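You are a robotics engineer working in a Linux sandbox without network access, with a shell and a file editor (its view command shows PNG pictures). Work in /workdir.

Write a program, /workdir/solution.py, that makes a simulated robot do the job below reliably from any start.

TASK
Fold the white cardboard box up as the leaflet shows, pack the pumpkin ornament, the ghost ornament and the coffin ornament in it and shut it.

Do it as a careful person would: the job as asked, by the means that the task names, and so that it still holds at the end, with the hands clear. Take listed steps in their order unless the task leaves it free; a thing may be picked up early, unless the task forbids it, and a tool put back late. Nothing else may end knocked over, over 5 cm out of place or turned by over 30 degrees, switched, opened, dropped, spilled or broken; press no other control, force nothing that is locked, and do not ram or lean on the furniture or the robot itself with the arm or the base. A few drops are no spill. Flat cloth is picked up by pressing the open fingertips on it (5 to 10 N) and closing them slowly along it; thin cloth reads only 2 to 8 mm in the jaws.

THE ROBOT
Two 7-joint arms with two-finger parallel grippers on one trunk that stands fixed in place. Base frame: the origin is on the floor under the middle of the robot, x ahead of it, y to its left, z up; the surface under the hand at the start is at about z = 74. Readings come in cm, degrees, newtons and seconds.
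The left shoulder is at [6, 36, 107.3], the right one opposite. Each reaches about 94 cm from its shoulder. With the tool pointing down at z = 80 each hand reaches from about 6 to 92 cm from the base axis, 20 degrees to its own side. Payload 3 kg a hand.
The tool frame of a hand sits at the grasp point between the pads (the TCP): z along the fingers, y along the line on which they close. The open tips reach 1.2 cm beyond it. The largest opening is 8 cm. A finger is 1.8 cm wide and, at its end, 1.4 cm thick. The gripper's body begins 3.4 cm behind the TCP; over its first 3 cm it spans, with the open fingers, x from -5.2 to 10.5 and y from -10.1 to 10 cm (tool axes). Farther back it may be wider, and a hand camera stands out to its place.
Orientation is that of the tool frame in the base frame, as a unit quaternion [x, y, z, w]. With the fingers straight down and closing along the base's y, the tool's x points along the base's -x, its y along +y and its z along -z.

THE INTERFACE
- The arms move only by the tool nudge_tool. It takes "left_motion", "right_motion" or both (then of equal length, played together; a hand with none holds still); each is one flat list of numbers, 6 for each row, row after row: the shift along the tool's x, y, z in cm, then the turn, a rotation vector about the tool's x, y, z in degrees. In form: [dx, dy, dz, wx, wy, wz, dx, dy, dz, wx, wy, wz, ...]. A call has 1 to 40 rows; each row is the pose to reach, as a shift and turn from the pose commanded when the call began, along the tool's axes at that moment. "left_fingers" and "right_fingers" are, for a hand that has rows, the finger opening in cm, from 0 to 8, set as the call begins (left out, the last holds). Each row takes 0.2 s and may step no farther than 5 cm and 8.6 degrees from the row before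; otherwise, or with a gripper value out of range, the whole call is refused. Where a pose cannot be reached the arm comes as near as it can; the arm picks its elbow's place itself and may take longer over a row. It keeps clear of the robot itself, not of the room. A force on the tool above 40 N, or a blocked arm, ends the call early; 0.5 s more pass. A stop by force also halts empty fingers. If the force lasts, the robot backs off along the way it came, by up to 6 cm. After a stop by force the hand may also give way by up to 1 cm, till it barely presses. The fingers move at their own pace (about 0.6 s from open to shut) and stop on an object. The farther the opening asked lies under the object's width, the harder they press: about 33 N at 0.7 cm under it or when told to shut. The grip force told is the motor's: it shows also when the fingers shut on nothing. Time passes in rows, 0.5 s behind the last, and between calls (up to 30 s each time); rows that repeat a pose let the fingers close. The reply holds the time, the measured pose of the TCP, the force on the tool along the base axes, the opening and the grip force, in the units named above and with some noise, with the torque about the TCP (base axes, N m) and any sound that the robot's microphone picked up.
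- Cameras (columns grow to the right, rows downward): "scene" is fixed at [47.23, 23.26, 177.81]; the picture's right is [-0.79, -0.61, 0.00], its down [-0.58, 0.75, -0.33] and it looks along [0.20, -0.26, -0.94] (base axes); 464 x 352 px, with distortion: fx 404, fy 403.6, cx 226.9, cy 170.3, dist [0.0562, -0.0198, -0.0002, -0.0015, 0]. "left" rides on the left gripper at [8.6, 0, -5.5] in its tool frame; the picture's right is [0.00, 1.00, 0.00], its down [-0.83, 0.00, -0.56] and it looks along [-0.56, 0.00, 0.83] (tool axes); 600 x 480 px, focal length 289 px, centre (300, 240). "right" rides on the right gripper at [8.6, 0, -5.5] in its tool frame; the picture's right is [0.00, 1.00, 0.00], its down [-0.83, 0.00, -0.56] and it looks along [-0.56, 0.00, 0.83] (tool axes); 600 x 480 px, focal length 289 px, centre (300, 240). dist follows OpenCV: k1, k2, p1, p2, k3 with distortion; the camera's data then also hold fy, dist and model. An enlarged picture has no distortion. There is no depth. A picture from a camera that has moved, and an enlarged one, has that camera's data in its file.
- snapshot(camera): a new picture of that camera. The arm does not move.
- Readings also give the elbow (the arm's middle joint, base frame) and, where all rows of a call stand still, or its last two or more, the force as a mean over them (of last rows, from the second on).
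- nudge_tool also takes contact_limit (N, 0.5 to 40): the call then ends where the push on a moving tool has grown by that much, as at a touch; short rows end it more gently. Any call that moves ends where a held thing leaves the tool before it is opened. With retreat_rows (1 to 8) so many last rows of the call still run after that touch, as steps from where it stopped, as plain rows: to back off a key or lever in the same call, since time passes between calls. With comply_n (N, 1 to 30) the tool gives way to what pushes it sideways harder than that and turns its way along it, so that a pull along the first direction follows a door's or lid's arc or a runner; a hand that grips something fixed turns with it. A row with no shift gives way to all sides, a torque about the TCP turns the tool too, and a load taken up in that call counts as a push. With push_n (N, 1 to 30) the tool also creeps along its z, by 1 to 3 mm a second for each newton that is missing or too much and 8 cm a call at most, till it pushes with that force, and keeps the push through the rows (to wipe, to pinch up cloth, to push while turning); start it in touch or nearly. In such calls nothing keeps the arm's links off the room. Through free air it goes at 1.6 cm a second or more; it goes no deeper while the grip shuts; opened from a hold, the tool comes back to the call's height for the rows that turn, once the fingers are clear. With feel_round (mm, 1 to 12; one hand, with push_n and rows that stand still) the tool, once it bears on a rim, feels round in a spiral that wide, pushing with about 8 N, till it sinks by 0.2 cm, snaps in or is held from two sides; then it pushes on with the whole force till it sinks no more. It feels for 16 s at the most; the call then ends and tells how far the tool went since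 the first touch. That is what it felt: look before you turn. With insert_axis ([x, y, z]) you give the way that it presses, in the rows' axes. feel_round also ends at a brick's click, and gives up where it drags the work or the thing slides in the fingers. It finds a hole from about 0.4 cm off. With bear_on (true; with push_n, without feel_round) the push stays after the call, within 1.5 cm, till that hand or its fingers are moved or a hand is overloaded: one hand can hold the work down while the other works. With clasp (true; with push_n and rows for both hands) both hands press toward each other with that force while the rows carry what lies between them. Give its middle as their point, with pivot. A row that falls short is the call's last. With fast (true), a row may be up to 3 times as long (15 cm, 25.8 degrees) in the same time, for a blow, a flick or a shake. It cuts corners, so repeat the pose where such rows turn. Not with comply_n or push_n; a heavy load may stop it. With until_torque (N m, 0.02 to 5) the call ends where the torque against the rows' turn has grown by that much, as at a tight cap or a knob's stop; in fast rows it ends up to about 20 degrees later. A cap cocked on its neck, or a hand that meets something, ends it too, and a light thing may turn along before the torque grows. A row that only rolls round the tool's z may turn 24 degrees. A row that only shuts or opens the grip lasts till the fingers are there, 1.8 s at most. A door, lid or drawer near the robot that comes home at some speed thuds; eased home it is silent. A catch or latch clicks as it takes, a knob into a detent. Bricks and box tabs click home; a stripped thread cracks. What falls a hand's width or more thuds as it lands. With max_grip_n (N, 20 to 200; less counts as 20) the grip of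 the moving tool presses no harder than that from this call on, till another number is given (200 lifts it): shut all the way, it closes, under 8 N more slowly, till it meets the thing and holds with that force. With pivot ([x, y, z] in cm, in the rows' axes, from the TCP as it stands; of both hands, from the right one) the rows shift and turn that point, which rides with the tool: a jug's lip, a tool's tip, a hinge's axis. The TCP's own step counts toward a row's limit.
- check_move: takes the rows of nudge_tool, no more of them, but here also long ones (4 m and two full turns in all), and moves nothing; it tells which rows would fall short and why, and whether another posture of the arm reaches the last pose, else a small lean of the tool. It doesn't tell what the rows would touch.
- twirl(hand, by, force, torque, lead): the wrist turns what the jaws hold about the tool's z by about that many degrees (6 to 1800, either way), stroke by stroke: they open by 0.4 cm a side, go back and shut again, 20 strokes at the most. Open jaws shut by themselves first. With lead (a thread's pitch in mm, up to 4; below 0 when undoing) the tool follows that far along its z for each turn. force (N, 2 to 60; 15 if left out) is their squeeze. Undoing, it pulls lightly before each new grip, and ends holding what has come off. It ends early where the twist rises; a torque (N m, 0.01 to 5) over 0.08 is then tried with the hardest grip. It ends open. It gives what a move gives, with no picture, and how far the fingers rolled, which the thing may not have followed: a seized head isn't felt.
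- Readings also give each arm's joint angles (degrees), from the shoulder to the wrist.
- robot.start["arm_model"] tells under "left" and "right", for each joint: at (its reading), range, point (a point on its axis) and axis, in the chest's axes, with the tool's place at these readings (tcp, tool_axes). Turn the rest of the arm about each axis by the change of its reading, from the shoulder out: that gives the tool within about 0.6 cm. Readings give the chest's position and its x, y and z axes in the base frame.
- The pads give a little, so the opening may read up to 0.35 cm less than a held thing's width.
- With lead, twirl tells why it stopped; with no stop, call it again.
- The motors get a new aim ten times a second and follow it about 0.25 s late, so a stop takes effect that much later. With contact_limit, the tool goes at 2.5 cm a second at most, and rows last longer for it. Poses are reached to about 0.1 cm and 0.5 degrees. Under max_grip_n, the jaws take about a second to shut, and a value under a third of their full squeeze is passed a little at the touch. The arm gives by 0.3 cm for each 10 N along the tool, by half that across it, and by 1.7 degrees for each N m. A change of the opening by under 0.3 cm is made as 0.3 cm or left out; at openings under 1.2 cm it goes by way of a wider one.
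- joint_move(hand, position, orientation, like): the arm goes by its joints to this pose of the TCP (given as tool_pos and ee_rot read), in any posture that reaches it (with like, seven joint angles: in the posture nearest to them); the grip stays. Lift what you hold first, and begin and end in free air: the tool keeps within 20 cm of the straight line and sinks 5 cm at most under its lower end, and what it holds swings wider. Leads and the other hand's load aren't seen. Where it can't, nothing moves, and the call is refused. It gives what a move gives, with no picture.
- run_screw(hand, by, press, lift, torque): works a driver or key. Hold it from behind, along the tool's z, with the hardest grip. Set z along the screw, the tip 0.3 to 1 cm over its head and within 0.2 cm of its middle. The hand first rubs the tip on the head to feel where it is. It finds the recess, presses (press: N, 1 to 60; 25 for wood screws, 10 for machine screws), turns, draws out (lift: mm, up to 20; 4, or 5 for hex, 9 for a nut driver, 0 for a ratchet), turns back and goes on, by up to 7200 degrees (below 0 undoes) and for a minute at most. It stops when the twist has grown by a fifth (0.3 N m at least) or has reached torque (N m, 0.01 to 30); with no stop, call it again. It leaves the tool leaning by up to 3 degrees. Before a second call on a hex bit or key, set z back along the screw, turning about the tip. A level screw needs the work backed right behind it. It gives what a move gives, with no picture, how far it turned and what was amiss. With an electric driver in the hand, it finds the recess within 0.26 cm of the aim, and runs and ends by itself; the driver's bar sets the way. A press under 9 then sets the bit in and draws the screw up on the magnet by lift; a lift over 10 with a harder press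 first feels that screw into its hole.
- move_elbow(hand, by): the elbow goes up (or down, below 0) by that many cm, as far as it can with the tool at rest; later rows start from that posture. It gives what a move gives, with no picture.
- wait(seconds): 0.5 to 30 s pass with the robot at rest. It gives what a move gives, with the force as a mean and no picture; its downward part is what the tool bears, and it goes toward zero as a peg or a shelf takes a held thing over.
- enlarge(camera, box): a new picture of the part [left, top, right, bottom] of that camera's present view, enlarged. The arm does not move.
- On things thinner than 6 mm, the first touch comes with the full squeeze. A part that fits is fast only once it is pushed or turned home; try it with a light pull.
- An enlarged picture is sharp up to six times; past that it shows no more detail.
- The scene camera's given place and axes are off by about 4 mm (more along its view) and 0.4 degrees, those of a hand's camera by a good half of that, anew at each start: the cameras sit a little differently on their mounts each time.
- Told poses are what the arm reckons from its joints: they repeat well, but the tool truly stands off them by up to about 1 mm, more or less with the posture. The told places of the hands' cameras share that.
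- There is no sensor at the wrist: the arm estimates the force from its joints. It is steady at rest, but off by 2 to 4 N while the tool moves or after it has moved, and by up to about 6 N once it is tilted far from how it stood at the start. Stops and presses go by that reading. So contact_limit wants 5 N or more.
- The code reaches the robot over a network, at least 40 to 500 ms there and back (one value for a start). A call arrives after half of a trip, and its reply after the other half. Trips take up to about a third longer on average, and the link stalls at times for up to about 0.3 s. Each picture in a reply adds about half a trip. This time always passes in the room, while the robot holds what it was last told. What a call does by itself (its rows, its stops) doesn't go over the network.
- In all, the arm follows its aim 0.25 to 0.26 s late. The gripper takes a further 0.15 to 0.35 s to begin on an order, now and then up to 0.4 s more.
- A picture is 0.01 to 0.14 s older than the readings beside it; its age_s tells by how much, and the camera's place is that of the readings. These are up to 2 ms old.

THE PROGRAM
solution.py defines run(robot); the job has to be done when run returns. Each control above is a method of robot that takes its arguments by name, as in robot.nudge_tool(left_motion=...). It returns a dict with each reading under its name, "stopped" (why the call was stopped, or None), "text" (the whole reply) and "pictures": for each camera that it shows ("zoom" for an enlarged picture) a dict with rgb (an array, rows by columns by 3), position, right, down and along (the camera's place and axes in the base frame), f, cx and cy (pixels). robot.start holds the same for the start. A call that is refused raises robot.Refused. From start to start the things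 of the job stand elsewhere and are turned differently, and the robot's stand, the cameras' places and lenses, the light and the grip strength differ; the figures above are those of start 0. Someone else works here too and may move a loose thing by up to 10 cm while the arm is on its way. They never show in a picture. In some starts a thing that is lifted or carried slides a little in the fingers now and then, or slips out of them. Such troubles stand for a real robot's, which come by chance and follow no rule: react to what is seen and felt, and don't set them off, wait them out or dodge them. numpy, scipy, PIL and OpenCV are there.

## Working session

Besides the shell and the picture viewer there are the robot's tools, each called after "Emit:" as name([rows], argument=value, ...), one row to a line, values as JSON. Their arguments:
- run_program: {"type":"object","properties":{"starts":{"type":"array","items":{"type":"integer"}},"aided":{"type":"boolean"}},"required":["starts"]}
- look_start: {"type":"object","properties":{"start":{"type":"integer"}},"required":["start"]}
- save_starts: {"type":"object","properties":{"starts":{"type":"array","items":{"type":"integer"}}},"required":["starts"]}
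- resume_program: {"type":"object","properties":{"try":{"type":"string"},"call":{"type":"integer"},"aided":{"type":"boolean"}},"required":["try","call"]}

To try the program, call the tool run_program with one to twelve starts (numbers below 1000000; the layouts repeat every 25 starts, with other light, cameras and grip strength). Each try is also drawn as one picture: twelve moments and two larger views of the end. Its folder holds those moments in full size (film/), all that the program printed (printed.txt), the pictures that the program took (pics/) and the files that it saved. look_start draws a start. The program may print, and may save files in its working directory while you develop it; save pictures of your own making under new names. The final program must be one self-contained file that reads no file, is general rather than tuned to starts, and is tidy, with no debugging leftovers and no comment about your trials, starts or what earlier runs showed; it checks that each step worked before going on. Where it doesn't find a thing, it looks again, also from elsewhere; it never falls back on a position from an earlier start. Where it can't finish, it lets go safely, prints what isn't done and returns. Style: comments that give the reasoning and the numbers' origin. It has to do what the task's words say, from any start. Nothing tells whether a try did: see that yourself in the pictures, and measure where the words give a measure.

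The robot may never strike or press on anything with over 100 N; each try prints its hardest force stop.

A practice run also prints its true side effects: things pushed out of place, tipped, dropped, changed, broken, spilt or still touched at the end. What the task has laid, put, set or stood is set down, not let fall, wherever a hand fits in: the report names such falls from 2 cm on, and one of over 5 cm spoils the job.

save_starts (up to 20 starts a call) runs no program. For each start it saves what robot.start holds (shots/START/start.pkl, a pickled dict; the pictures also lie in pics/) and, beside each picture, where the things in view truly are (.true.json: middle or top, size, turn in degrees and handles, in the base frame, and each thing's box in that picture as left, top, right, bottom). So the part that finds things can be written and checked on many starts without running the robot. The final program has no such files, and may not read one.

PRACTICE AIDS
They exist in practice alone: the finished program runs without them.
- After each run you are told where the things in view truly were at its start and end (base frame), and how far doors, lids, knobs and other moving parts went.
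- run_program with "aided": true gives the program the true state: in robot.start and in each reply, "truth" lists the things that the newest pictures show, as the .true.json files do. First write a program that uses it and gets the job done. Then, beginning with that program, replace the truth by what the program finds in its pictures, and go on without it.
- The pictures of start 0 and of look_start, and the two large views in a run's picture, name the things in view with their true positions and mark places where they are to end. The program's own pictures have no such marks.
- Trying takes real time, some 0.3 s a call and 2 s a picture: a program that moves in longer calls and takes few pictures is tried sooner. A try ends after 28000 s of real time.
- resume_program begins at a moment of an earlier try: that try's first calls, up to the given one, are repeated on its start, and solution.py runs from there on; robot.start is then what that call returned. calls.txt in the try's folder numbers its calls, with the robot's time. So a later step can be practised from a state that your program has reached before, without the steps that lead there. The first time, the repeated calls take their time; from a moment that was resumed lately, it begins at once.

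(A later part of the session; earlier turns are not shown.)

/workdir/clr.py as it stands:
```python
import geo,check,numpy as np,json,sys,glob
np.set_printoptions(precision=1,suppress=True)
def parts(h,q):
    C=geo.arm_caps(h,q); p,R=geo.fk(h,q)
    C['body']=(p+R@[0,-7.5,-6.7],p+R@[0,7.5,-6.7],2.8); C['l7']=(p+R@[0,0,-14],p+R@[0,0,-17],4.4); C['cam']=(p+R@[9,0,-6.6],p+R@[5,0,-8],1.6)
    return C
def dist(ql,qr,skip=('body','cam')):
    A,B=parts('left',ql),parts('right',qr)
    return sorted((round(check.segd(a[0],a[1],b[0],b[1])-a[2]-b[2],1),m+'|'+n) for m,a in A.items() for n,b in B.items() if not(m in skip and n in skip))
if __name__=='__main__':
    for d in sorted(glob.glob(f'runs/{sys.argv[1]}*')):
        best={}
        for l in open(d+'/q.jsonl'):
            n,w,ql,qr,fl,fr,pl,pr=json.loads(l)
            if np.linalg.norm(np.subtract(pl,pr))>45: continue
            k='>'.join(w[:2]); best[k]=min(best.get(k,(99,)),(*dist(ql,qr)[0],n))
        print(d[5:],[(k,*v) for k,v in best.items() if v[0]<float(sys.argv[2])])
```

Emit:
run_program(starts=[100,113,120,122,116,118,101,102,103,105], aided=true)

```text
start 100: the program ran to its end; ended at 1075 s after 538 calls; force stops 0; side effects: none; picture: runs/052_start100/film.png
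truly, at the start (base frame, cm): white cardboard box middle [75.0, 21.7, 74.1], turned 157.0 degrees; pumpkin ornament middle [61.0, -20.5, 75.8], turned -94.0 degrees; white cardboard box inside top [74.9, 21.6, 74.3], turned 157.0 degrees; ghost ornament middle [69.5, -21.1, 75.8], turned -94.0 degrees; coffin ornament middle [78.3, -21.7, 75.8], turned -94.0 degrees; white cardboard box right side middle [65.7, 25.7, 74.1], turned to -0.0 degrees (shut 90.0, open 0.0); white cardboard box right back ear middle [61.5, 16.0, 74.1], turned to 0.0 degrees (shut 90.0, open 0.0); white cardboard box right front ear middle [70.0, 35.6, 74.1], turned to -0.0 degrees (shut 90.0, open 0.0); white cardboard box back wall middle [70.8, 12.0, 74.1], turned to -0.0 degrees (shut 90.0, open 0.0); white cardboard box front wall middle [79.2, 31.5, 74.1], turned to -0.0 degrees (shut 90.0, open 0.0); white cardboard box right lid wing middle [58.3, 6.0, 74.1], turned to 0.0 degrees (shut 90.0, open 0.0); white cardboard box wall top middle [80.3, 34.0, 74.1], turned to -0.0 degrees (shut 90.0, open 0.0); white cardboard box inner wall middle [81.4, 36.6, 74.1], turned to 0.0 degrees (shut 90.0, open 0.0); white cardboard box lid middle [66.8, 2.7, 74.1], turned to 0.0 degrees (shut 90.0, open 0.0); ornament board middle [69.5, -21.1, 74.4], turned -94.0 degrees; folded orange t-shirt middle [70.6, 54.6, 77.1], turned -89.0 degrees
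truly, at the end (base frame, cm): white cardboard box inside top [59.8, 16.8, 74.3], turned 180.0 degrees; white cardboard box wall top middle [59.8, 24.8, 79.1], turned to 80.7 degrees (shut 90.0, open 0.0); white cardboard box front wall middle [59.8, 25.2, 76.6], turned to 89.5 degrees (shut 90.0, open 0.0); white cardboard box inner wall middle [59.8, 24.4, 76.7], turned to 98.3 degrees (shut 90.0, open 0.0); white cardboard box lid flap middle [59.8, 24.0, 76.6], turned to 86.9 degrees (shut 90.0, open 0.0); white cardboard box right side middle [52.1, 17.0, 76.6], turned to 89.4 degrees (shut 90.0, open 0.0); white cardboard box right lid wing middle [52.6, 16.6, 76.9], turned to 89.5 degrees (shut 90.0, open 0.0); white cardboard box lid middle [59.8, 16.4, 78.8], turned to 93.1 degrees (shut 90.0, open 0.0); folded orange t-shirt middle [70.6, 54.6, 77.1], turned -89.0 degrees; folded orange t-shirt middle [71.6, 55.0, 75.0], turned -91.0 degrees; white cardboard box left lid wing middle [66.8, 16.6, 76.9], turned to 94.1 degrees (shut 90.0, open 0.0); white cardboard box left side middle [67.5, 16.9, 76.6], turned to 89.4 degrees (shut 90.0, open 0.0)
truly, parts that move: white cardboard box right side turns from 90 (shut) to 0 (open) degrees: -0 at the start, -0 to 142.2 on the way, 89.4 at the end; white cardboard box right back ear turns from 90 (shut) to 0 (open) degrees: 0 at the start, -12.8 to 158.8 on the way, 89.5 at the end; white cardboard box right front ear turns from 90 (shut) to 0 (open) degrees: -0 at the start, -12.5 to 157.6 on the way, 89.6 at the end; white cardboard box back wall turns from 90 (shut) to 0 (open) degrees: -0 at the start, -0.1 to 90.5 on the way, 88.7 at the end; white cardboard box front wall turns from 90 (shut) to 0 (open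) degrees: -0 at the start, -0 to 90.6 on the way, 89.5 at the end; white cardboard box right lid wing turns from 90 (shut) to 0 (open) degrees: 0 at the start, 0 to 161.9 on the way, 89.5 at the end; white cardboard box wall top turns from 90 (shut) to 0 (open) degrees: -0 at the start, -0 to 80.7 on the way, 80.7 at the end; white cardboard box inner wall turns from 90 (shut) to 0 (open) degrees: 0 at the start, 0 to 107.1 on the way, 98.3 at the end

start 113: the program ran to its end; ended at 631 s after 321 calls; force stops 0; side effects: none; picture: runs/052_start113/film.png
truly, at the start (base frame, cm): white cardboard box middle [71.7, 7.2, 74.1], turned 0.0 degrees; pumpkin ornament middle [60.6, -19.1, 75.8], turned -83.0 degrees; white cardboard box inside top [71.7, 7.4, 74.3], turned 0.0 degrees; ghost ornament middle [69.2, -18.1, 75.8], turned -83.0 degrees; coffin ornament middle [77.9, -17.0, 75.8], turned -83.0 degrees; pumpkin lid middle [78.6, -36.5, 77.7], turned -90.0 degrees; white cardboard box left back ear middle [61.5, 17.7, 74.1], turned to 0.0 degrees (shut 90.0, open 0.0); white cardboard box left lid wing middle [62.4, 28.2, 74.1], turned to 0.0 degrees (shut 90.0, open 0.0); ornament board middle [69.2, -18.1, 74.4], turned -83.0 degrees; white cardboard box left side middle [61.6, 7.1, 74.1], turned to -0.0 degrees (shut 90.0, open 0.0); plywood bat middle [85.8, -36.5, 77.6], turned -90.0 degrees; white cardboard box back wall middle [71.6, 17.8, 74.1], turned to -0.0 degrees (shut 90.0, open 0.0); white cardboard box lid middle [71.5, 27.9, 74.1], turned to 0.0 degrees (shut 90.0, open 0.0); white cardboard box inner wall middle [71.8, -9.0, 74.1], turned to 0.0 degrees (shut 90.0, open 0.0); hopper parts board middle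 [87.6, -36.5, 75.0], turned -90.0 degrees; white cardboard box left front ear middle [61.7, -3.6, 74.1], turned to -0.0 degrees (shut 90.0, open 0.0)
truly, at the end (base frame, cm): white cardboard box middle [63.3, 1.8, 74.2], turned 0.0 degrees; pumpkin ornament middle [60.6, -19.1, 75.8], turned -83.0 degrees; white cardboard box inside top [63.3, 1.9, 74.3], turned 0.0 degrees; ghost ornament middle [69.2, -18.1, 75.8], turned -83.0 degrees; coffin ornament middle [77.9, -17.0, 75.8], turned -83.0 degrees; white cardboard box left lid wing middle [54.2, 22.8, 74.2], turned to 0.0 degrees (shut 90.0, open 0.0); white cardboard box lid flap middle [63.2, 32.1, 74.2], turned to 0.0 degrees (shut 90.0, open 0.0); white cardboard box lid middle [63.3, 22.5, 74.2], turned to -0.1 degrees (shut 90.0, open 0.0); folded orange t-shirt middle [70.6, 54.5, 77.1], turned -89.0 degrees; folded orange t-shirt middle [71.6, 54.9, 75.0], turned -91.0 degrees; white cardboard box left back ear middle [58.2, 9.5, 76.8], turned to 91.1 degrees (shut 90.0, open 0.0)
truly, parts that move: white cardboard box left back ear turns from 90 (shut) to 0 (open) degrees: 0 at the start, -14.4 to 159.7 on the way, 91.1 at the end; white cardboard box left lid wing turns from 90 (shut) to 0 (open) degrees: 0 at the start, 0 to 0 on the way, 0 at the end; white cardboard box left side turns from 90 (shut) to 0 (open) degrees: -0 at the start, -0 to 143 on the way, 85.5 at the end; white cardboard box back wall turns from 90 (shut) to 0 (open) degrees: -0 at the start, -0.2 to 0.1 on the way, 0.1 at the end; white cardboard box lid turns from 90 (shut) to 0 (open) degrees: 0 at the start, -0.1 to 0.1 on the way, -0.1 at the end; white cardboard box inner wall turns from 90 (shut) to 0 (open)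 degrees: 0 at the start, 0 to 110.5 on the way, 61.3 at the end; white cardboard box left front ear turns from 90 (shut) to 0 (open) degrees: -0 at the start, -14.2 to 158.4 on the way, 87.6 at the end; white cardboard box wall top turns from 90 (shut) to 0 (open) degrees: -0 at the start, -0 to 97.4 on the way, 53.9 at the end

start 120: the program ran to its end; ended at 261 s after 155 calls; force stops 0; side effects: none; picture: runs/052_start120/film.png
truly, at the start (base frame, cm): white cardboard box middle [68.1, 6.1, 74.1], turned 43.0 degrees; pumpkin ornament middle [78.6, -20.7, 75.8], turned 91.0 degrees; white cardboard box inside top [68.0, 6.2, 74.3], turned 43.0 degrees; ghost ornament middle [70.0, -20.9, 75.8], turned 91.0 degrees; coffin ornament middle [61.2, -21.0, 75.8], turned 91.0 degrees; white cardboard box lid middle [53.9, 21.2, 74.1], turned to -0.0 degrees (shut 90.0, open 0.0); white cardboard box back wall middle [60.8, 13.8, 74.1], turned to -0.0 degrees (shut 90.0, open 0.0); white cardboard box left lid wing middle [47.1, 15.2, 74.1], turned to 0.0 degrees (shut 90.0, open 0.0); white cardboard box left back ear middle [53.5, 6.9, 74.1], turned to 0.0 degrees (shut 90.0, open 0.0); white cardboard box right lid wing middle [60.3, 27.6, 74.1], turned to 0.0 degrees (shut 90.0, open 0.0); white cardboard box lid flap middle [47.3, 28.2, 74.1], turned to -0.0 degrees (shut 90.0, open 0.0); white cardboard box right back ear middle [68.2, 20.7, 74.1], turned to 0.0 degrees (shut 90.0, open 0.0); ornament board middle [70.0, -20.9, 74.4], turned 91.0 degrees; white cardboard box left side middle [60.7, -0.9, 74.1], turned to 0.0 degrees (shut 90.0, open 0.0); pumpkin lid middle [78.6, -36.5, 77.7], turned -90.0 degrees; white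 cardboard box right side middle [75.5, 13.0, 74.1], turned to -0.0 degrees (shut 90.0, open 0.0)
truly, at the end (base frame, cm): white cardboard box middle [63.6, 6.5, 74.2], turned 0.0 degrees; pumpkin ornament middle [78.6, -20.7, 75.8], turned 91.0 degrees; white cardboard box inside top [63.6, 6.6, 74.3], turned 0.0 degrees; ghost ornament middle [70.0, -20.9, 75.8], turned 91.0 degrees; coffin ornament middle [61.2, -21.0, 75.8], turned 91.0 degrees; white cardboard box left lid wing middle [54.4, 27.5, 74.2], turned to 0.0 degrees (shut 90.0, open 0.0); white cardboard box lid flap middle [63.5, 36.8, 74.1], turned to -0.0 degrees (shut 90.0, open 0.0); white cardboard box left back ear middle [55.6, 17.0, 76.6], turned to -1.0 degrees (shut 90.0, open 0.0); white cardboard box lid middle [63.5, 27.2, 74.1], turned to 0.0 degrees (shut 90.0, open 0.0); folded orange t-shirt middle [70.6, 54.6, 77.1], turned -89.0 degrees; white cardboard box back wall middle [63.6, 17.1, 74.2], turned to -0.0 degrees (shut 90.0, open 0.0); folded orange t-shirt middle [71.6, 55.0, 75.0], turned -91.0 degrees
truly, parts that move: white cardboard box lid turns from 90 (shut) to 0 (open) degrees: -0 at the start, -0 to 0.3 on the way, 0 at the end; white cardboard box back wall turns from 90 (shut) to 0 (open) degrees: -0 at the start, -0.1 to -0 on the way, -0 at the end; white cardboard box left lid wing turns from 90 (shut) to 0 (open) degrees: 0 at the start, 0 to 0 on the way, 0 at the end; white cardboard box left back ear turns from 90 (shut) to 0 (open) degrees: 0 at the start, -9.4 to 0 on the way, -1 at the end; white cardboard box right lid wing turns from 90 (shut) to 0 (open) degrees: 0 at the start, 0 to 0.1 on the way, 0.1 at the end; white cardboard box lid flap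 turns from 90 (shut) to 0 (open) degrees: -0 at the start, -0 to -0 on the way, -0 at the end; white cardboard box right back ear turns from 90 (shut) to 0 (open) degrees: 0 at the start, 0 to 0.1 on the way, 0.1 at the end; white cardboard box left side turns from 90 (shut) to 0 (open) degrees: 0 at the start, 0 to 140.6 on the way, 83 at the end

start 122: the program ran to its end; ended at 904 s after 468 calls; force stops 3, the hardest at 51 N; side effects: order box lid is still touched; order box left dust is still touched; picture: runs/052_start122/film.png
truly, at the start (base frame, cm): white cardboard box middle [71.0, 11.6, 74.1], turned 18.0 degrees; pumpkin ornament middle [64.0, -24.3, 75.8], turned -68.0 degrees; white cardboard box inside top [70.9, 11.8, 74.3], turned 18.0 degrees; ghost ornament middle [72.0, -21.2, 75.8], turned -68.0 degrees; coffin ornament middle [80.2, -17.9, 75.8], turned -68.0 degrees; white cardboard box left back ear middle [58.0, 18.4, 74.1], turned to 0.0 degrees (shut 90.0, open 0.0); white cardboard box left side middle [61.4, 8.4, 74.1], turned to -0.0 degrees (shut 90.0, open 0.0); white cardboard box back wall middle [67.6, 21.7, 74.1], turned to -0.0 degrees (shut 90.0, open 0.0); white cardboard box left lid wing middle [55.7, 28.7, 74.1], turned to 0.0 degrees (shut 90.0, open 0.0); white cardboard box lid middle [64.4, 31.3, 74.1], turned to 0.0 degrees (shut 90.0, open 0.0); white cardboard box left front ear middle [64.8, -1.8, 74.1], turned to -0.0 degrees (shut 90.0, open 0.0); white cardboard box right back ear middle [77.2, 24.8, 74.1], turned to 0.0 degrees (shut 90.0, open 0.0); white cardboard box front wall middle [74.3, 1.5, 74.1], turned to -0.0 degrees (shut 90.0, open 0.0); white cardboard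 box right side middle [80.6, 14.8, 74.1], turned to -0.0 degrees (shut 90.0, open 0.0); white cardboard box right lid wing middle [72.9, 34.5, 74.1], turned to 0.0 degrees (shut 90.0, open 0.0); white cardboard box wall top middle [75.2, -1.1, 74.1], turned to -0.0 degrees (shut 90.0, open 0.0)
truly, at the end (base frame, cm): white cardboard box middle [63.5, -1.8, 74.2], turned -1.0 degrees; pumpkin ornament middle [64.0, -24.3, 75.8], turned -68.0 degrees; white cardboard box inside top [63.5, -1.6, 74.3], turned -1.0 degrees; ghost ornament middle [72.0, -21.2, 75.8], turned -68.0 degrees; coffin ornament middle [80.2, -17.9, 75.8], turned -68.0 degrees; white cardboard box left lid wing middle [57.9, 19.4, 75.7], turned to 125.1 degrees (shut 90.0, open 0.0); white cardboard box lid middle [64.0, 18.9, 74.2], turned to 0.0 degrees (shut 90.0, open 0.0); white cardboard box back wall middle [63.8, 8.8, 74.2], turned to -0.0 degrees (shut 90.0, open 0.0); white cardboard box right lid wing middle [71.1, 19.1, 76.0], turned to 93.6 degrees (shut 90.0, open 0.0); white cardboard box lid flap middle [64.2, 27.5, 75.9], turned to 60.9 degrees (shut 90.0, open 0.0); white cardboard box left side middle [55.8, -1.6, 76.6], turned to 88.7 degrees (shut 90.0, open 0.0); white cardboard box right side middle [71.2, -1.9, 76.6], turned to 88.7 degrees (shut 90.0, open 0.0); white cardboard box wall top middle [63.4, -9.6, 79.1], turned to 80.3 degrees (shut 90.0, open 0.0); white cardboard box front wall middle [63.4, -10.0, 76.6], turned to 89.5 degrees (shut 90.0, open 0.0); folded orange t-shirt middle [70.6, 54.6, 77.1], turned -89.0 degrees; folded orange t-shirt middle [71.6, 55.0, 75.0], turned -91.0 degrees
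truly, parts that move: white cardboard box left back ear turns from 90 (shut) to 0 (open) degrees: 0 at the start, -10.3 to 158.5 on the way, 90.4 at the end; white cardboard box left side turns from 90 (shut) to 0 (open) degrees: -0 at the start, -0 to 141 on the way, 88.7 at the end; white cardboard box back wall turns from 90 (shut) to 0 (open) degrees: -0 at the start, -0.2 to -0 on the way, -0 at the end; white cardboard box left lid wing turns from 90 (shut) to 0 (open) degrees: 0 at the start, 0 to 143.5 on the way, 125.1 at the end; white cardboard box lid turns from 90 (shut) to 0 (open) degrees: 0 at the start, 0 to 0.1 on the way, 0 at the end; white cardboard box left front ear turns from 90 (shut) to 0 (open) degrees: -0 at the start, -10 to 158 on the way, 89.6 at the end; white cardboard box right back ear turns from 90 (shut) to 0 (open) degrees: 0 at the start, -10.7 to 157.3 on the way, 89.2 at the end; white cardboard box front wall turns from 90 (shut) to 0 (open) degrees: -0 at the start, -0 to 90.7 on the way, 89.5 at the end

start 116: the program ran to its end; ended at 1089 s after 557 calls; force stops 0; side effects: none; picture: runs/052_start116/film.png
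truly, at the start (base frame, cm): white cardboard box middle [68.6, 11.3, 74.1], turned 147.0 degrees; pumpkin ornament middle [81.3, -22.3, 75.8], turned 97.0 degrees; white cardboard box inside top [68.5, 11.2, 74.3], turned 147.0 degrees; ghost ornament middle [72.8, -23.3, 75.8], turned 97.0 degrees; coffin ornament middle [64.0, -24.3, 75.8], turned 97.0 degrees; pumpkin lid middle [78.6, -36.5, 77.7], turned -90.0 degrees; ornament board middle [72.8, -23.3, 74.4], turned 97.0 degrees; white cardboard box right side middle [60.2, 16.8, 74.1], turned to -0.0 degrees (shut 90.0, open 0.0); white cardboard box left lid wing middle [64.8, -11.3, 74.1], turned to 0.0 degrees (shut 90.0, open 0.0); white cardboard box right back ear middle [54.4, 8.0, 74.1], turned to 0.0 degrees (shut 90.0, open 0.0); white cardboard box lid flap middle [52.1, -14.1, 74.1], turned to 0.0 degrees (shut 90.0, open 0.0); white cardboard box right front ear middle [66.0, 25.8, 74.1], turned to -0.0 degrees (shut 90.0, open 0.0); plywood bat middle [85.8, -36.5, 77.6], turned -90.0 degrees; white cardboard box back wall middle [62.8, 2.4, 74.1], turned to -0.0 degrees (shut 90.0, open 0.0); white cardboard box front wall middle [74.4, 20.2, 74.1], turned to -0.0 degrees (shut 90.0, open 0.0); hopper tube middle [92.8, -36.5, 81.0], turned -90.0 degrees
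truly, at the end (base frame, cm): white cardboard box middle [62.0, 14.8, 74.1], turned -180.0 degrees; pumpkin ornament middle [81.3, -22.3, 75.8], turned 97.0 degrees; white cardboard box inside top [62.0, 14.6, 74.3], turned -180.0 degrees; ghost ornament middle [65.2, 12.6, 75.2], turned 90.0 degrees; coffin ornament middle [58.9, 12.6, 75.2], turned 92.0 degrees; plywood bat middle [85.8, -36.5, 77.6], turned -90.0 degrees; hopper tube middle [92.8, -36.5, 81.0], turned -90.0 degrees; pumpkin lid middle [78.6, -36.5, 77.7], turned -90.0 degrees; hopper parts board middle [87.6, -36.5, 75.0], turned -90.0 degrees; folded orange t-shirt middle [70.6, 54.6, 77.1], turned -89.0 degrees; dispenser base middle [83.6, -56.5, 78.9], turned -90.0 degrees; ornament board middle [72.8, -23.3, 74.4], turned 97.0 degrees; folded orange t-shirt middle [71.6, 55.0, 75.0], turned -91.0 degrees; towel middle [98.9, -21.3, 76.1], its own corners [[98.4, -17.0, 74.1], [91.2, -12.8, 77.5], [86.6, -20.7, 74.1], [105.6, -31.9, 74.1]], 27% lying open; cover plate middle [98.3, -56.5, 78.8], turned -90.0 degrees; cover rest middle [98.3, -56.5, 76.0], turned -90.0 degrees
truly, parts that move: white cardboard box right side turns from 90 (shut) to 0 (open) degrees: -0 at the start, -0 to 142.2 on the way, 88.6 at the end; white cardboard box left lid wing turns from 90 (shut) to 0 (open) degrees: 0 at the start, 0 to 160.7 on the way, 94.4 at the end; white cardboard box right back ear turns from 90 (shut) to 0 (open) degrees: 0 at the start, -12.7 to 159.1 on the way, 91.1 at the end; white cardboard box lid flap turns from 90 (shut) to 0 (open) degrees: 0 at the start, 0 to 111.5 on the way, 62.9 at the end; white cardboard box right front ear turns from 90 (shut) to 0 (open) degrees: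 -0 at the start, -12.4 to 157.7 on the way, 89.6 at the end; white cardboard box back wall turns from 90 (shut) to 0 (open) degrees: -0 at the start, -0.3 to 0.2 on the way, 0 at the end; white cardboard box front wall turns from 90 (shut) to 0 (open) degrees: -0 at the start, -0 to 90.6 on the way, 89.6 at the end; white cardboard box lid turns from 90 (shut) to 0 (open) degrees: -0 at the start, -0 to 0.3 on the way, -0 at the end

start 118: the program ran to its end; ended at 1230 s after 555 calls; force stops 1, the hardest at 45 N; side effects: none; picture: runs/052_start118/film.png
truly, at the start (base frame, cm): white cardboard box middle [62.2, 15.0, 74.1], turned 180.0 degrees; pumpkin ornament middle [58.7, -28.8, 75.8], turned -82.0 degrees; white cardboard box inside top [62.2, 14.8, 74.3], turned 180.0 degrees; ghost ornament middle [67.2, -27.6, 75.8], turned -82.0 degrees; coffin ornament middle [75.9, -26.5, 75.8], turned -82.0 degrees; white cardboard box right side middle [52.1, 15.0, 74.1], turned to -0.0 degrees (shut 90.0, open 0.0); white cardboard box right front ear middle [52.1, 25.7, 74.1], turned to -0.0 degrees (shut 90.0, open 0.0); white cardboard box right back ear middle [52.1, 4.4, 74.1], turned to 0.0 degrees (shut 90.0, open 0.0); ornament board middle [67.2, -27.6, 74.4], turned -82.0 degrees; white cardboard box front wall middle [62.2, 25.6, 74.1], turned to -0.0 degrees (shut 90.0, open 0.0); white cardboard box back wall middle [62.2, 4.4, 74.1], turned to -0.0 degrees (shut 90.0, open 0.0); white cardboard box wall top middle [62.2, 28.4, 74.1], turned to -0.0 degrees (shut 90.0, open 0.0); white cardboard box inner wall middle [62.2, 31.1, 74.1], turned to 0.0 degrees (shut 90.0, open 0.0); white cardboard box lid flap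 middle [62.2, -15.4, 74.1], turned to 0.0 degrees (shut 90.0, open 0.0); white cardboard box left side middle [72.3, 15.0, 74.1], turned to -0.0 degrees (shut 90.0, open 0.0); pumpkin lid middle [78.6, -41.5, 77.7], turned -90.0 degrees
truly, at the end (base frame, cm): white cardboard box inside top [63.6, 10.8, 74.3], turned 180.0 degrees; white cardboard box wall top middle [63.6, 18.8, 79.1], turned to 81.3 degrees (shut 90.0, open 0.0); folded orange t-shirt middle [70.6, 49.6, 77.1], turned -89.0 degrees; ornament board middle [67.2, -27.6, 74.4], turned -82.0 degrees; white cardboard box front wall middle [63.6, 19.1, 76.6], turned to 89.5 degrees (shut 90.0, open 0.0); white cardboard box inner wall middle [63.6, 18.4, 76.7], turned to 97.9 degrees (shut 90.0, open 0.0); white cardboard box lid flap middle [63.6, 18.0, 76.5], turned to 85.3 degrees (shut 90.0, open 0.0); white cardboard box right side middle [55.9, 11.0, 76.6], turned to 89.6 degrees (shut 90.0, open 0.0); folded orange t-shirt middle [71.6, 50.0, 75.0], turned -91.0 degrees; white cardboard box right lid wing middle [56.4, 10.5, 76.9], turned to 89.9 degrees (shut 90.0, open 0.0)
truly, parts that move: white cardboard box right side turns from 90 (shut) to 0 (open) degrees: -0 at the start, -0 to 143 on the way, 89.6 at the end; white cardboard box right front ear turns from 90 (shut) to 0 (open) degrees: -0 at the start, -14.2 to 158.4 on the way, 90.8 at the end; white cardboard box right back ear turns from 90 (shut) to 0 (open) degrees: 0 at the start, -14.5 to 158.4 on the way, 89.7 at the end; white cardboard box front wall turns from 90 (shut) to 0 (open) degrees: -0 at the start, -0 to 90.6 on the way, 89.5 at the end; white cardboard box back wall turns from 90 (shut) to 0 (open) degrees: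 -0 at the start, -0.4 to 90.5 on the way, 87.6 at the end; white cardboard box wall top turns from 90 (shut) to 0 (open) degrees: -0 at the start, -0 to 98.4 on the way, 81.3 at the end; white cardboard box inner wall turns from 90 (shut) to 0 (open) degrees: 0 at the start, 0 to 105.5 on the way, 97.9 at the end; white cardboard box lid flap turns from 90 (shut) to 0 (open) degrees: 0 at the start, 0 to 109.3 on the way, 85.3 at the end

start 101: the program ran to its end; ended at 1023 s after 535 calls; force stops 0; side effects: none; picture: runs/052_start101/film.png
truly, at the start (base frame, cm): white cardboard box middle [73.7, 24.6, 74.1], turned 161.0 degrees; pumpkin ornament middle [60.8, -23.4, 75.8], turned -72.0 degrees; white cardboard box inside top [73.7, 24.4, 74.3], turned 161.0 degrees; ghost ornament middle [69.0, -20.7, 75.8], turned -72.0 degrees; coffin ornament middle [77.4, -18.0, 75.8], turned -72.0 degrees; white cardboard box right back ear middle [60.7, 17.8, 74.1], turned to 0.0 degrees (shut 90.0, open 0.0); ornament board middle [69.0, -20.7, 74.4], turned -72.0 degrees; white cardboard box right lid wing middle [58.3, 7.6, 74.1], turned to 0.0 degrees (shut 90.0, open 0.0); white cardboard box back wall middle [70.3, 14.5, 74.1], turned to -0.0 degrees (shut 90.0, open 0.0); white cardboard box right side middle [64.1, 27.9, 74.1], turned to -0.0 degrees (shut 90.0, open 0.0); white cardboard box lid middle [67.0, 5.0, 74.1], turned to 0.0 degrees (shut 90.0, open 0.0); white cardboard box lid flap middle [63.8, -4.1, 74.1], turned to 0.0 degrees (shut 90.0, open 0.0); white cardboard box left back ear middle [79.8, 11.3, 74.1], turned to 0.0 degrees (shut 90.0, open 0.0); white cardboard box left lid wing middle [75.5, 1.7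, 74.1], turned to 0.0 degrees (shut 90.0, open 0.0); pumpkin lid middle [78.6, -36.5, 77.7], turned -90.0 degrees; white cardboard box right front ear middle [67.7, 38.0, 74.1], turned to -0.0 degrees (shut 90.0, open 0.0)
truly, at the end (base frame, cm): white cardboard box inside top [59.2, 18.9, 74.3], turned 180.0 degrees; white cardboard box wall top middle [59.2, 26.9, 79.1], turned to 81.0 degrees (shut 90.0, open 0.0); white cardboard box front wall middle [59.2, 27.2, 76.6], turned to 89.5 degrees (shut 90.0, open 0.0); white cardboard box inner wall middle [59.2, 26.5, 76.7], turned to 98.1 degrees (shut 90.0, open 0.0); white cardboard box right side middle [51.5, 19.0, 76.6], turned to 89.5 degrees (shut 90.0, open 0.0); white cardboard box lid flap middle [59.2, 26.1, 76.6], turned to 86.0 degrees (shut 90.0, open 0.0); white cardboard box right lid wing middle [52.0, 18.6, 76.9], turned to 89.4 degrees (shut 90.0, open 0.0); white cardboard box lid middle [59.2, 18.4, 78.8], turned to 93.8 degrees (shut 90.0, open 0.0); folded orange t-shirt middle [70.6, 54.6, 77.1], turned -89.0 degrees; white cardboard box left lid wing middle [66.3, 18.6, 76.9], turned to 93.7 degrees (shut 90.0, open 0.0); white cardboard box left side middle [66.9, 19.0, 76.6], turned to 89.5 degrees (shut 90.0, open 0.0); folded orange t-shirt middle [71.6, 55.0, 75.0], turned -91.0 degrees; white cardboard box back wall middle [59.2, 10.8, 76.6], turned to 88.0 degrees (shut 90.0, open 0.0)
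truly, parts that move: white cardboard box right back ear turns from 90 (shut) to 0 (open) degrees: 0 at the start, -12.1 to 158.4 on the way, 89.4 at the end; white cardboard box right lid wing turns from 90 (shut) to 0 (open) degrees: 0 at the start, 0 to 161.5 on the way, 89.4 at the end; white cardboard box back wall turns from 90 (shut) to 0 (open) degrees: -0 at the start, -0.1 to 90.5 on the way, 88 at the end; white cardboard box right side turns from 90 (shut) to 0 (open) degrees: -0 at the start, -0 to 141.9 on the way, 89.5 at the end; white cardboard box lid turns from 90 (shut) to 0 (open) degrees: 0 at the start, -0.6 to 93.8 on the way, 93.8 at the end; white cardboard box lid flap turns from 90 (shut) to 0 (open) degrees: 0 at the start, 0 to 107.1 on the way, 86 at the end; white cardboard box left back ear turns from 90 (shut) to 0 (open) degrees: 0 at the start, -9.5 to 154.2 on the way, 89.4 at the end; white cardboard box left lid wing turns from 90 (shut) to 0 (open) degrees: 0 at the start, 0 to 160.5 on the way, 93.7 at the end

start 102: the program ran to its end; ended at 724 s after 302 calls; force stops 0; side effects: none; picture: runs/052_start102/film.png
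truly, at the start (base frame, cm): white cardboard box middle [69.0, 23.3, 74.1], turned -180.0 degrees; pumpkin ornament middle [58.4, -17.4, 75.8], turned -107.0 degrees; white cardboard box inside top [69.0, 23.1, 74.3], turned -180.0 degrees; ghost ornament middle [66.6, -19.9, 75.8], turned -107.0 degrees; coffin ornament middle [75.1, -22.4, 75.8], turned -107.0 degrees; white cardboard box right back ear middle [59.0, 12.7, 74.1], turned to 0.0 degrees (shut 90.0, open 0.0); white cardboard box right side middle [58.9, 23.3, 74.1], turned to -0.0 degrees (shut 90.0, open 0.0); white cardboard box back wall middle [69.0, 12.6, 74.1], turned to -0.0 degrees (shut 90.0, open 0.0); white cardboard box right lid wing middle [60.0, 2.2, 74.1], turned to 0.0 degrees (shut 90.0, open 0.0); ornament board middle [66.6, -19.9, 74.4], turned -107.0 degrees; pumpkin lid middle [78.6, -36.5, 77.7], turned -90.0 degrees; white cardboard box right front ear middle [58.9, 34.0, 74.1], turned to -0.0 degrees (shut 90.0, open 0.0); white cardboard box lid middle [69.1, 2.5, 74.1], turned to 0.0 degrees (shut 90.0, open 0.0); white cardboard box front wall middle [69.0, 33.9, 74.1], turned to -0.0 degrees (shut 90.0, open 0.0); plywood bat middle [85.8, -36.5, 77.6], turned -90.0 degrees; white cardboard box left back ear middle [79.1, 12.7, 74.1], turned to 0.0 degrees (shut 90.0, open 0.0)
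truly, at the end (base frame, cm): white cardboard box middle [63.4, 21.4, 74.2], turned -179.0 degrees; pumpkin ornament middle [58.4, -17.4, 75.8], turned -107.0 degrees; white cardboard box inside top [63.4, 21.2, 74.3], turned -179.0 degrees; ghost ornament middle [66.6, -19.9, 75.8], turned -107.0 degrees; coffin ornament middle [75.1, -22.4, 75.8], turned -107.0 degrees; white cardboard box left front ear middle [68.5, 29.3, 77.1], turned to 90.1 degrees (shut 90.0, open 0.0); white cardboard box inner wall middle [63.1, 37.6, 74.2], turned to -0.0 degrees (shut 90.0, open 0.0); white cardboard box left back ear middle [68.9, 13.7, 77.1], turned to 89.8 degrees (shut 90.0, open 0.0); white cardboard box right back ear middle [58.2, 13.6, 77.0], turned to 91.8 degrees (shut 90.0, open 0.0); white cardboard box right front ear middle [58.1, 28.9, 77.0], turned to 94.5 degrees (shut 90.0, open 0.0); white cardboard box lid middle [63.7, 0.7, 74.1], turned to 0.0 degrees (shut 90.0, open 0.0); white cardboard box wall top middle [63.2, 34.8, 74.2], turned to -0.0 degrees (shut 90.0, open 0.0); white cardboard box back wall middle [63.5, 10.8, 74.1], turned to -0.0 degrees (shut 90.0, open 0.0); white cardboard box front wall middle [63.2, 32.0, 74.2], turned to 0.0 degrees (shut 90.0, open 0.0); white cardboard box right lid wing middle [54.6, 0.2, 74.2], turned to 0.0 degrees (shut 90.0, open 0.0); white cardboard box left lid wing middle [72.8, 0.5, 74.2], turned to 0.0 degrees (shut 90.0, open 0.0)
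truly, parts that move: white cardboard box right back ear turns from 90 (shut) to 0 (open) degrees: 0 at the start, -10.8 to 158.8 on the way, 91.8 at the end; white cardboard box right side turns from 90 (shut) to 0 (open) degrees: -0 at the start, -0 to 141.3 on the way, 80.8 at the end; white cardboard box back wall turns from 90 (shut) to 0 (open) degrees: -0 at the start, -0.1 to 0.2 on the way, -0 at the end; white cardboard box right lid wing turns from 90 (shut) to 0 (open) degrees: 0 at the start, 0 to 0 on the way, 0 at the end; white cardboard box right front ear turns from 90 (shut) to 0 (open) degrees: -0 at the start, -10.5 to 159 on the way, 94.5 at the end; white cardboard box lid turns from 90 (shut) to 0 (open) degrees: 0 at the start, 0 to 0.3 on the way, 0 at the end; white cardboard box front wall turns from 90 (shut) to 0 (open) degrees: -0 at the start, -0 to -0 on the way, 0 at the end; white cardboard box left back ear turns from 90 (shut) to 0 (open) degrees: 0 at the start, -9 to 155.5 on the way, 89.8 at the end

start 103: the program ran to its end; ended at 1000 s after 442 calls; force stops 0; side effects: none; picture: runs/052_start103/film.png
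truly, at the start (base frame, cm): white cardboard box middle [72.1, 22.9, 74.1], turned 167.0 degrees; pumpkin ornament middle [58.2, -18.2, 75.8], turned -101.0 degrees; white cardboard box inside top [72.1, 22.8, 74.3], turned 167.0 degrees; ghost ornament middle [66.7, -19.9, 75.8], turned -101.0 degrees; coffin ornament middle [75.3, -21.6, 75.8], turned -101.0 degrees; white cardboard box right front ear middle [64.7, 35.7, 74.1], turned to -0.0 degrees (shut 90.0, open 0.0); white cardboard box right side middle [62.3, 25.2, 74.1], turned to -0.0 degrees (shut 90.0, open 0.0); white cardboard box front wall middle [74.5, 33.3, 74.1], turned to -0.0 degrees (shut 90.0, open 0.0); ornament board middle [66.7, -19.9, 74.4], turned -101.0 degrees; white cardboard box wall top middle [75.1, 36.0, 74.1], turned to -0.0 degrees (shut 90.0, open 0.0); white cardboard box inner wall middle [75.8, 38.7, 74.1], turned to 0.0 degrees (shut 90.0, open 0.0); white cardboard box lid flap middle [65.3, -6.6, 74.1], turned to 0.0 degrees (shut 90.0, open 0.0); white cardboard box right back ear middle [59.9, 14.9, 74.1], turned to 0.0 degrees (shut 90.0, open 0.0); folded orange t-shirt middle [70.6, 54.6, 77.1], turned -89.0 degrees; white cardboard box back wall middle [69.7, 12.6, 74.1], turned to -0.0 degrees (shut 90.0, open 0.0); folded orange t-shirt middle [71.6, 55.0, 75.0], turned -91.0 degrees
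truly, at the end (base frame, cm): white cardboard box middle [59.1, 20.3, 74.2], turned 180.0 degrees; pumpkin ornament middle [58.2, -18.2, 75.8], turned -101.0 degrees; white cardboard box inside top [59.1, 20.2, 74.3], turned 180.0 degrees; ghost ornament middle [66.7, -19.8, 75.8], turned -102.0 degrees; coffin ornament middle [75.3, -21.6, 75.8], turned -101.0 degrees; ornament board middle [66.7, -19.9, 74.4], turned -101.0 degrees; white cardboard box lid flap middle [59.0, -8.9, 75.9], turned to 62.9 degrees (shut 90.0, open 0.0); white cardboard box inner wall middle [59.1, 29.2, 79.6], turned to 61.1 degrees (shut 90.0, open 0.0); white cardboard box wall top middle [59.1, 31.5, 78.4], turned to 43.8 degrees (shut 90.0, open 0.0); white cardboard box front wall middle [59.1, 30.0, 76.1], turned to 52.0 degrees (shut 90.0, open 0.0); white cardboard box left front ear middle [64.1, 28.3, 76.9], turned to 87.7 degrees (shut 90.0, open 0.0); white cardboard box right front ear middle [54.1, 28.3, 76.9], turned to 87.7 degrees (shut 90.0, open 0.0); white cardboard box left lid wing middle [66.1, -0.7, 76.0], turned to 95.0 degrees (shut 90.0, open 0.0); pumpkin lid middle [78.6, -36.5, 77.7], turned -90.0 degrees; white cardboard box lid middle [59.0, -0.4, 74.2], turned to -0.0 degrees (shut 90.0, open 0.0); white cardboard box left side middle [67.0, 20.3, 76.6], turned to 84.0 degrees (shut 90.0, open 0.0)
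truly, parts that move: white cardboard box right front ear turns from 90 (shut) to 0 (open) degrees: -0 at the start, -11 to 159 on the way, 87.7 at the end; white cardboard box right side turns from 90 (shut) to 0 (open) degrees: -0 at the start, -0 to 141.5 on the way, 84.1 at the end; white cardboard box front wall turns from 90 (shut) to 0 (open) degrees: -0 at the start, -0 to 90.6 on the way, 52 at the end; white cardboard box wall top turns from 90 (shut) to 0 (open) degrees: -0 at the start, -0 to 77.5 on the way, 43.8 at the end; white cardboard box inner wall turns from 90 (shut) to 0 (open) degrees: 0 at the start, 0 to 107.3 on the way, 61.1 at the end; white cardboard box lid flap turns from 90 (shut) to 0 (open) degrees: 0 at the start, 0 to 111.1 on the way, 62.9 at the end; white cardboard box right back ear turns from 90 (shut) to 0 (open) degrees: 0 at the start, -11.2 to 159.7 on the way, 91.5 at the end; white cardboard box back wall turns from 90 (shut) to 0 (open) degrees: -0 at the start, -0.1 to 0.2 on the way, 0 at the end

start 105: the program ran to its end; ended at 706 s after 365 calls; force stops 0; side effects: none; picture: runs/052_start105/film.png
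truly, at the start (base frame, cm): white cardboard box middle [69.8, 8.2, 74.1], turned -169.0 degrees; pumpkin ornament middle [58.3, -28.8, 75.8], turned -103.0 degrees; white cardboard box inside top [69.8, 8.0, 74.3], turned -169.0 degrees; ghost ornament middle [66.7, -30.6, 75.8], turned -103.0 degrees; coffin ornament middle [75.3, -32.6, 75.8], turned -103.0 degrees; white cardboard box right side middle [59.9, 6.2, 74.1], turned to -0.0 degrees (shut 90.0, open 0.0); white cardboard box right front ear middle [57.8, 16.7, 74.1], turned to -0.0 degrees (shut 90.0, open 0.0); white cardboard box front wall middle [67.7, 18.6, 74.1], turned to -0.0 degrees (shut 90.0, open 0.0); white cardboard box wall top middle [67.2, 21.3, 74.1], turned to -0.0 degrees (shut 90.0, open 0.0); white cardboard box right back ear middle [62.0, -4.2, 74.1], turned to 0.0 degrees (shut 90.0, open 0.0); white cardboard box inner wall middle [66.6, 24.0, 74.1], turned to 0.0 degrees (shut 90.0, open 0.0); white cardboard box back wall middle [71.9, -2.3, 74.1], turned to -0.0 degrees (shut 90.0, open 0.0); white cardboard box left side middle [79.7, 10.2, 74.1], turned to -0.0 degrees (shut 90.0, open 0.0); white cardboard box left front ear middle [77.6, 20.7, 74.1], turned to -0.0 degrees (shut 90.0, open 0.0); ornament board middle [66.7, -30.6, 74.4], turned -103.0 degrees; white cardboard box right lid wing middle [65.0, -14.3, 74.1], turned to 0.0 degrees (shut 90.0, open 0.0)
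truly, at the end (base frame, cm): white cardboard box middle [63.2, 13.7, 74.2], turned 180.0 degrees; pumpkin ornament middle [58.3, -28.8, 75.8], turned -103.0 degrees; white cardboard box inside top [63.2, 13.5, 74.3], turned 180.0 degrees; ghost ornament middle [66.7, -30.6, 75.8], turned -103.0 degrees; coffin ornament middle [75.3, -32.6, 75.8], turned -103.0 degrees; white cardboard box right front ear middle [58.3, 21.6, 76.8], turned to 87.7 degrees (shut 90.0, open 0.0); white cardboard box wall top middle [63.3, 24.7, 78.4], turned to 53.5 degrees (shut 90.0, open 0.0); white cardboard box inner wall middle [63.3, 22.2, 79.2], turned to 62.0 degrees (shut 90.0, open 0.0); white cardboard box front wall middle [63.3, 23.3, 76.1], turned to 52.8 degrees (shut 90.0, open 0.0); ornament board middle [66.7, -30.6, 74.4], turned -103.0 degrees; folded orange t-shirt middle [70.6, 44.5, 77.1], turned -89.0 degrees; white cardboard box right side middle [55.4, 13.7, 76.6], turned to 85.7 degrees (shut 90.0, open 0.0); folded orange t-shirt middle [71.6, 44.9, 75.0], turned -91.0 degrees; white cardboard box lid flap middle [63.2, -16.7, 74.2], turned to 0.0 degrees (shut 90.0, open 0.0)
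truly, parts that move: white cardboard box right side turns from 90 (shut) to 0 (open) degrees: -0 at the start, -0 to 143.2 on the way, 85.7 at the end; white cardboard box right front ear turns from 90 (shut) to 0 (open) degrees: -0 at the start, -14.5 to 158.9 on the way, 87.7 at the end; white cardboard box front wall turns from 90 (shut) to 0 (open) degrees: -0 at the start, -0 to 90.6 on the way, 52.8 at the end; white cardboard box wall top turns from 90 (shut) to 0 (open) degrees: -0 at the start, -0 to 98 on the way, 53.5 at the end; white cardboard box right back ear turns from 90 (shut) to 0 (open) degrees: 0 at the start, -14.8 to 159.4 on the way, 90.7 at the end; white cardboard box inner wall turns from 90 (shut) to 0 (open) degrees: 0 at the start, 0 to 110.8 on the way, 62 at the end; white cardboard box back wall turns from 90 (shut) to 0 (open) degrees: -0 at the start, -0.1 to 0.7 on the way, 0.1 at the end; white cardboard box left side turns from 90 (shut) to 0 (open) degrees: -0 at the start, -0 to 141.4 on the way, 85.9 at the end
```

```bash
cd /workdir; python3 rep.py 052 | cut -c1-165
```

```text
## 100 | DONE end [538] t1075 box(60,17,-180) FW=90 BW=89 lid=93 flap=87 fw=94 nw=90
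   [310] right hand out of reach, approached as far as the arm can: row 1
   [329] right hand out of reach, approached as far as the arm can: row 1
   [530] look l s0.72 (59.4,16.9,180) e[-0.38 -0.06 -0.37] lid=86/93
## 101 | DONE end [535] t1023 box(59,19,-180) FW=90 BW=88 lid=94 flap=86 fw=94 nw=89
   [308] right hand out of reach, approached as far as the arm can: row 1
   [326] right hand out of reach, approached as far as the arm can: row 1
   [398] ghost s0.54 [62.34 16.67] -86 [62.4, 16.6, 75.2] -88.0 0
   [441] pumpkin s0.54 [ 61. -23.5] -62 [60.8, -23.4, 75.8] -72.0 0
## 102 | end [302] t723 box(63,21,-179) FW=0 BW=-0 lid=0 flap=0 fw=0 nw=0
   [197] look l s0.82 (63.2,21.4,-179) e[-0.07 -0.13 -0.32] FFE=63/90 NFE=63/92
   Trying to fold the front ears: the far front ear and the near front ear did not stay bent
   at expect < fold_ears {'l': array([63.05, 38.31, 94.61]), 'r': array([63.49, 4.39, 94.45])}
   [223] look l s0.87 (63.2,21.4,-179) e[-0.05 -0.13 -0.28] FFE=90/90 NFE=9/92
   [237] look l s0.74 (63.2,21.3,-179) e[-0.06 -0.08 -0.35] NFE=15/92
   [249] look l s0.81 (63.2,21.3,-179) e[-0.05 -0.06 -0.32] FFE=66/90 NFE=66/94
   Trying to fold the front ears: the far front ear and the near front ear did not stay bent
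   at expect < fold_ears {'l': array([63.05, 38.33, 94.52]), 'r': array([63.44, 4.34, 94.46])}
   [275] look l s0.86 (63.3,21.4,-179) e[-0.01 -0.04 -0.31] FFE=102/90 NFE=10/94
   [290] look l s0.68 (63.3,21.4,-179) e[-0. -0.04 -0.2 ] FFE=100/90 NFE=15/94
   [302] look l s0.80 (63.3,21.3,-179) e[-0.1 -0.09 -0.23] FFE=66/90 NFE=66/94
   Trying to fold the front ears: the far front ear and the near front ear did not stay bent
   at expect < fold_ears {'l': array([63.08, 38.32, 94.53]), 'r': array([63.56, 4.39, 94.55])}
   dev stopTraceback (most recent call last):
  File "/workdir/rep.py", line 9, in <module>
    s=float(re.search(r' s(\d\.\d+)',l)[1]); e=re.search(r'e\[(.*?)\]',l); e=np.abs(np.array(e[1].split(),float)) if e else np.zeros(3)
            ~~~~~~~~~~~~~~~~~~~~~~~~~~~^^^
TypeError: 'NoneType' object is not subscriptable
```

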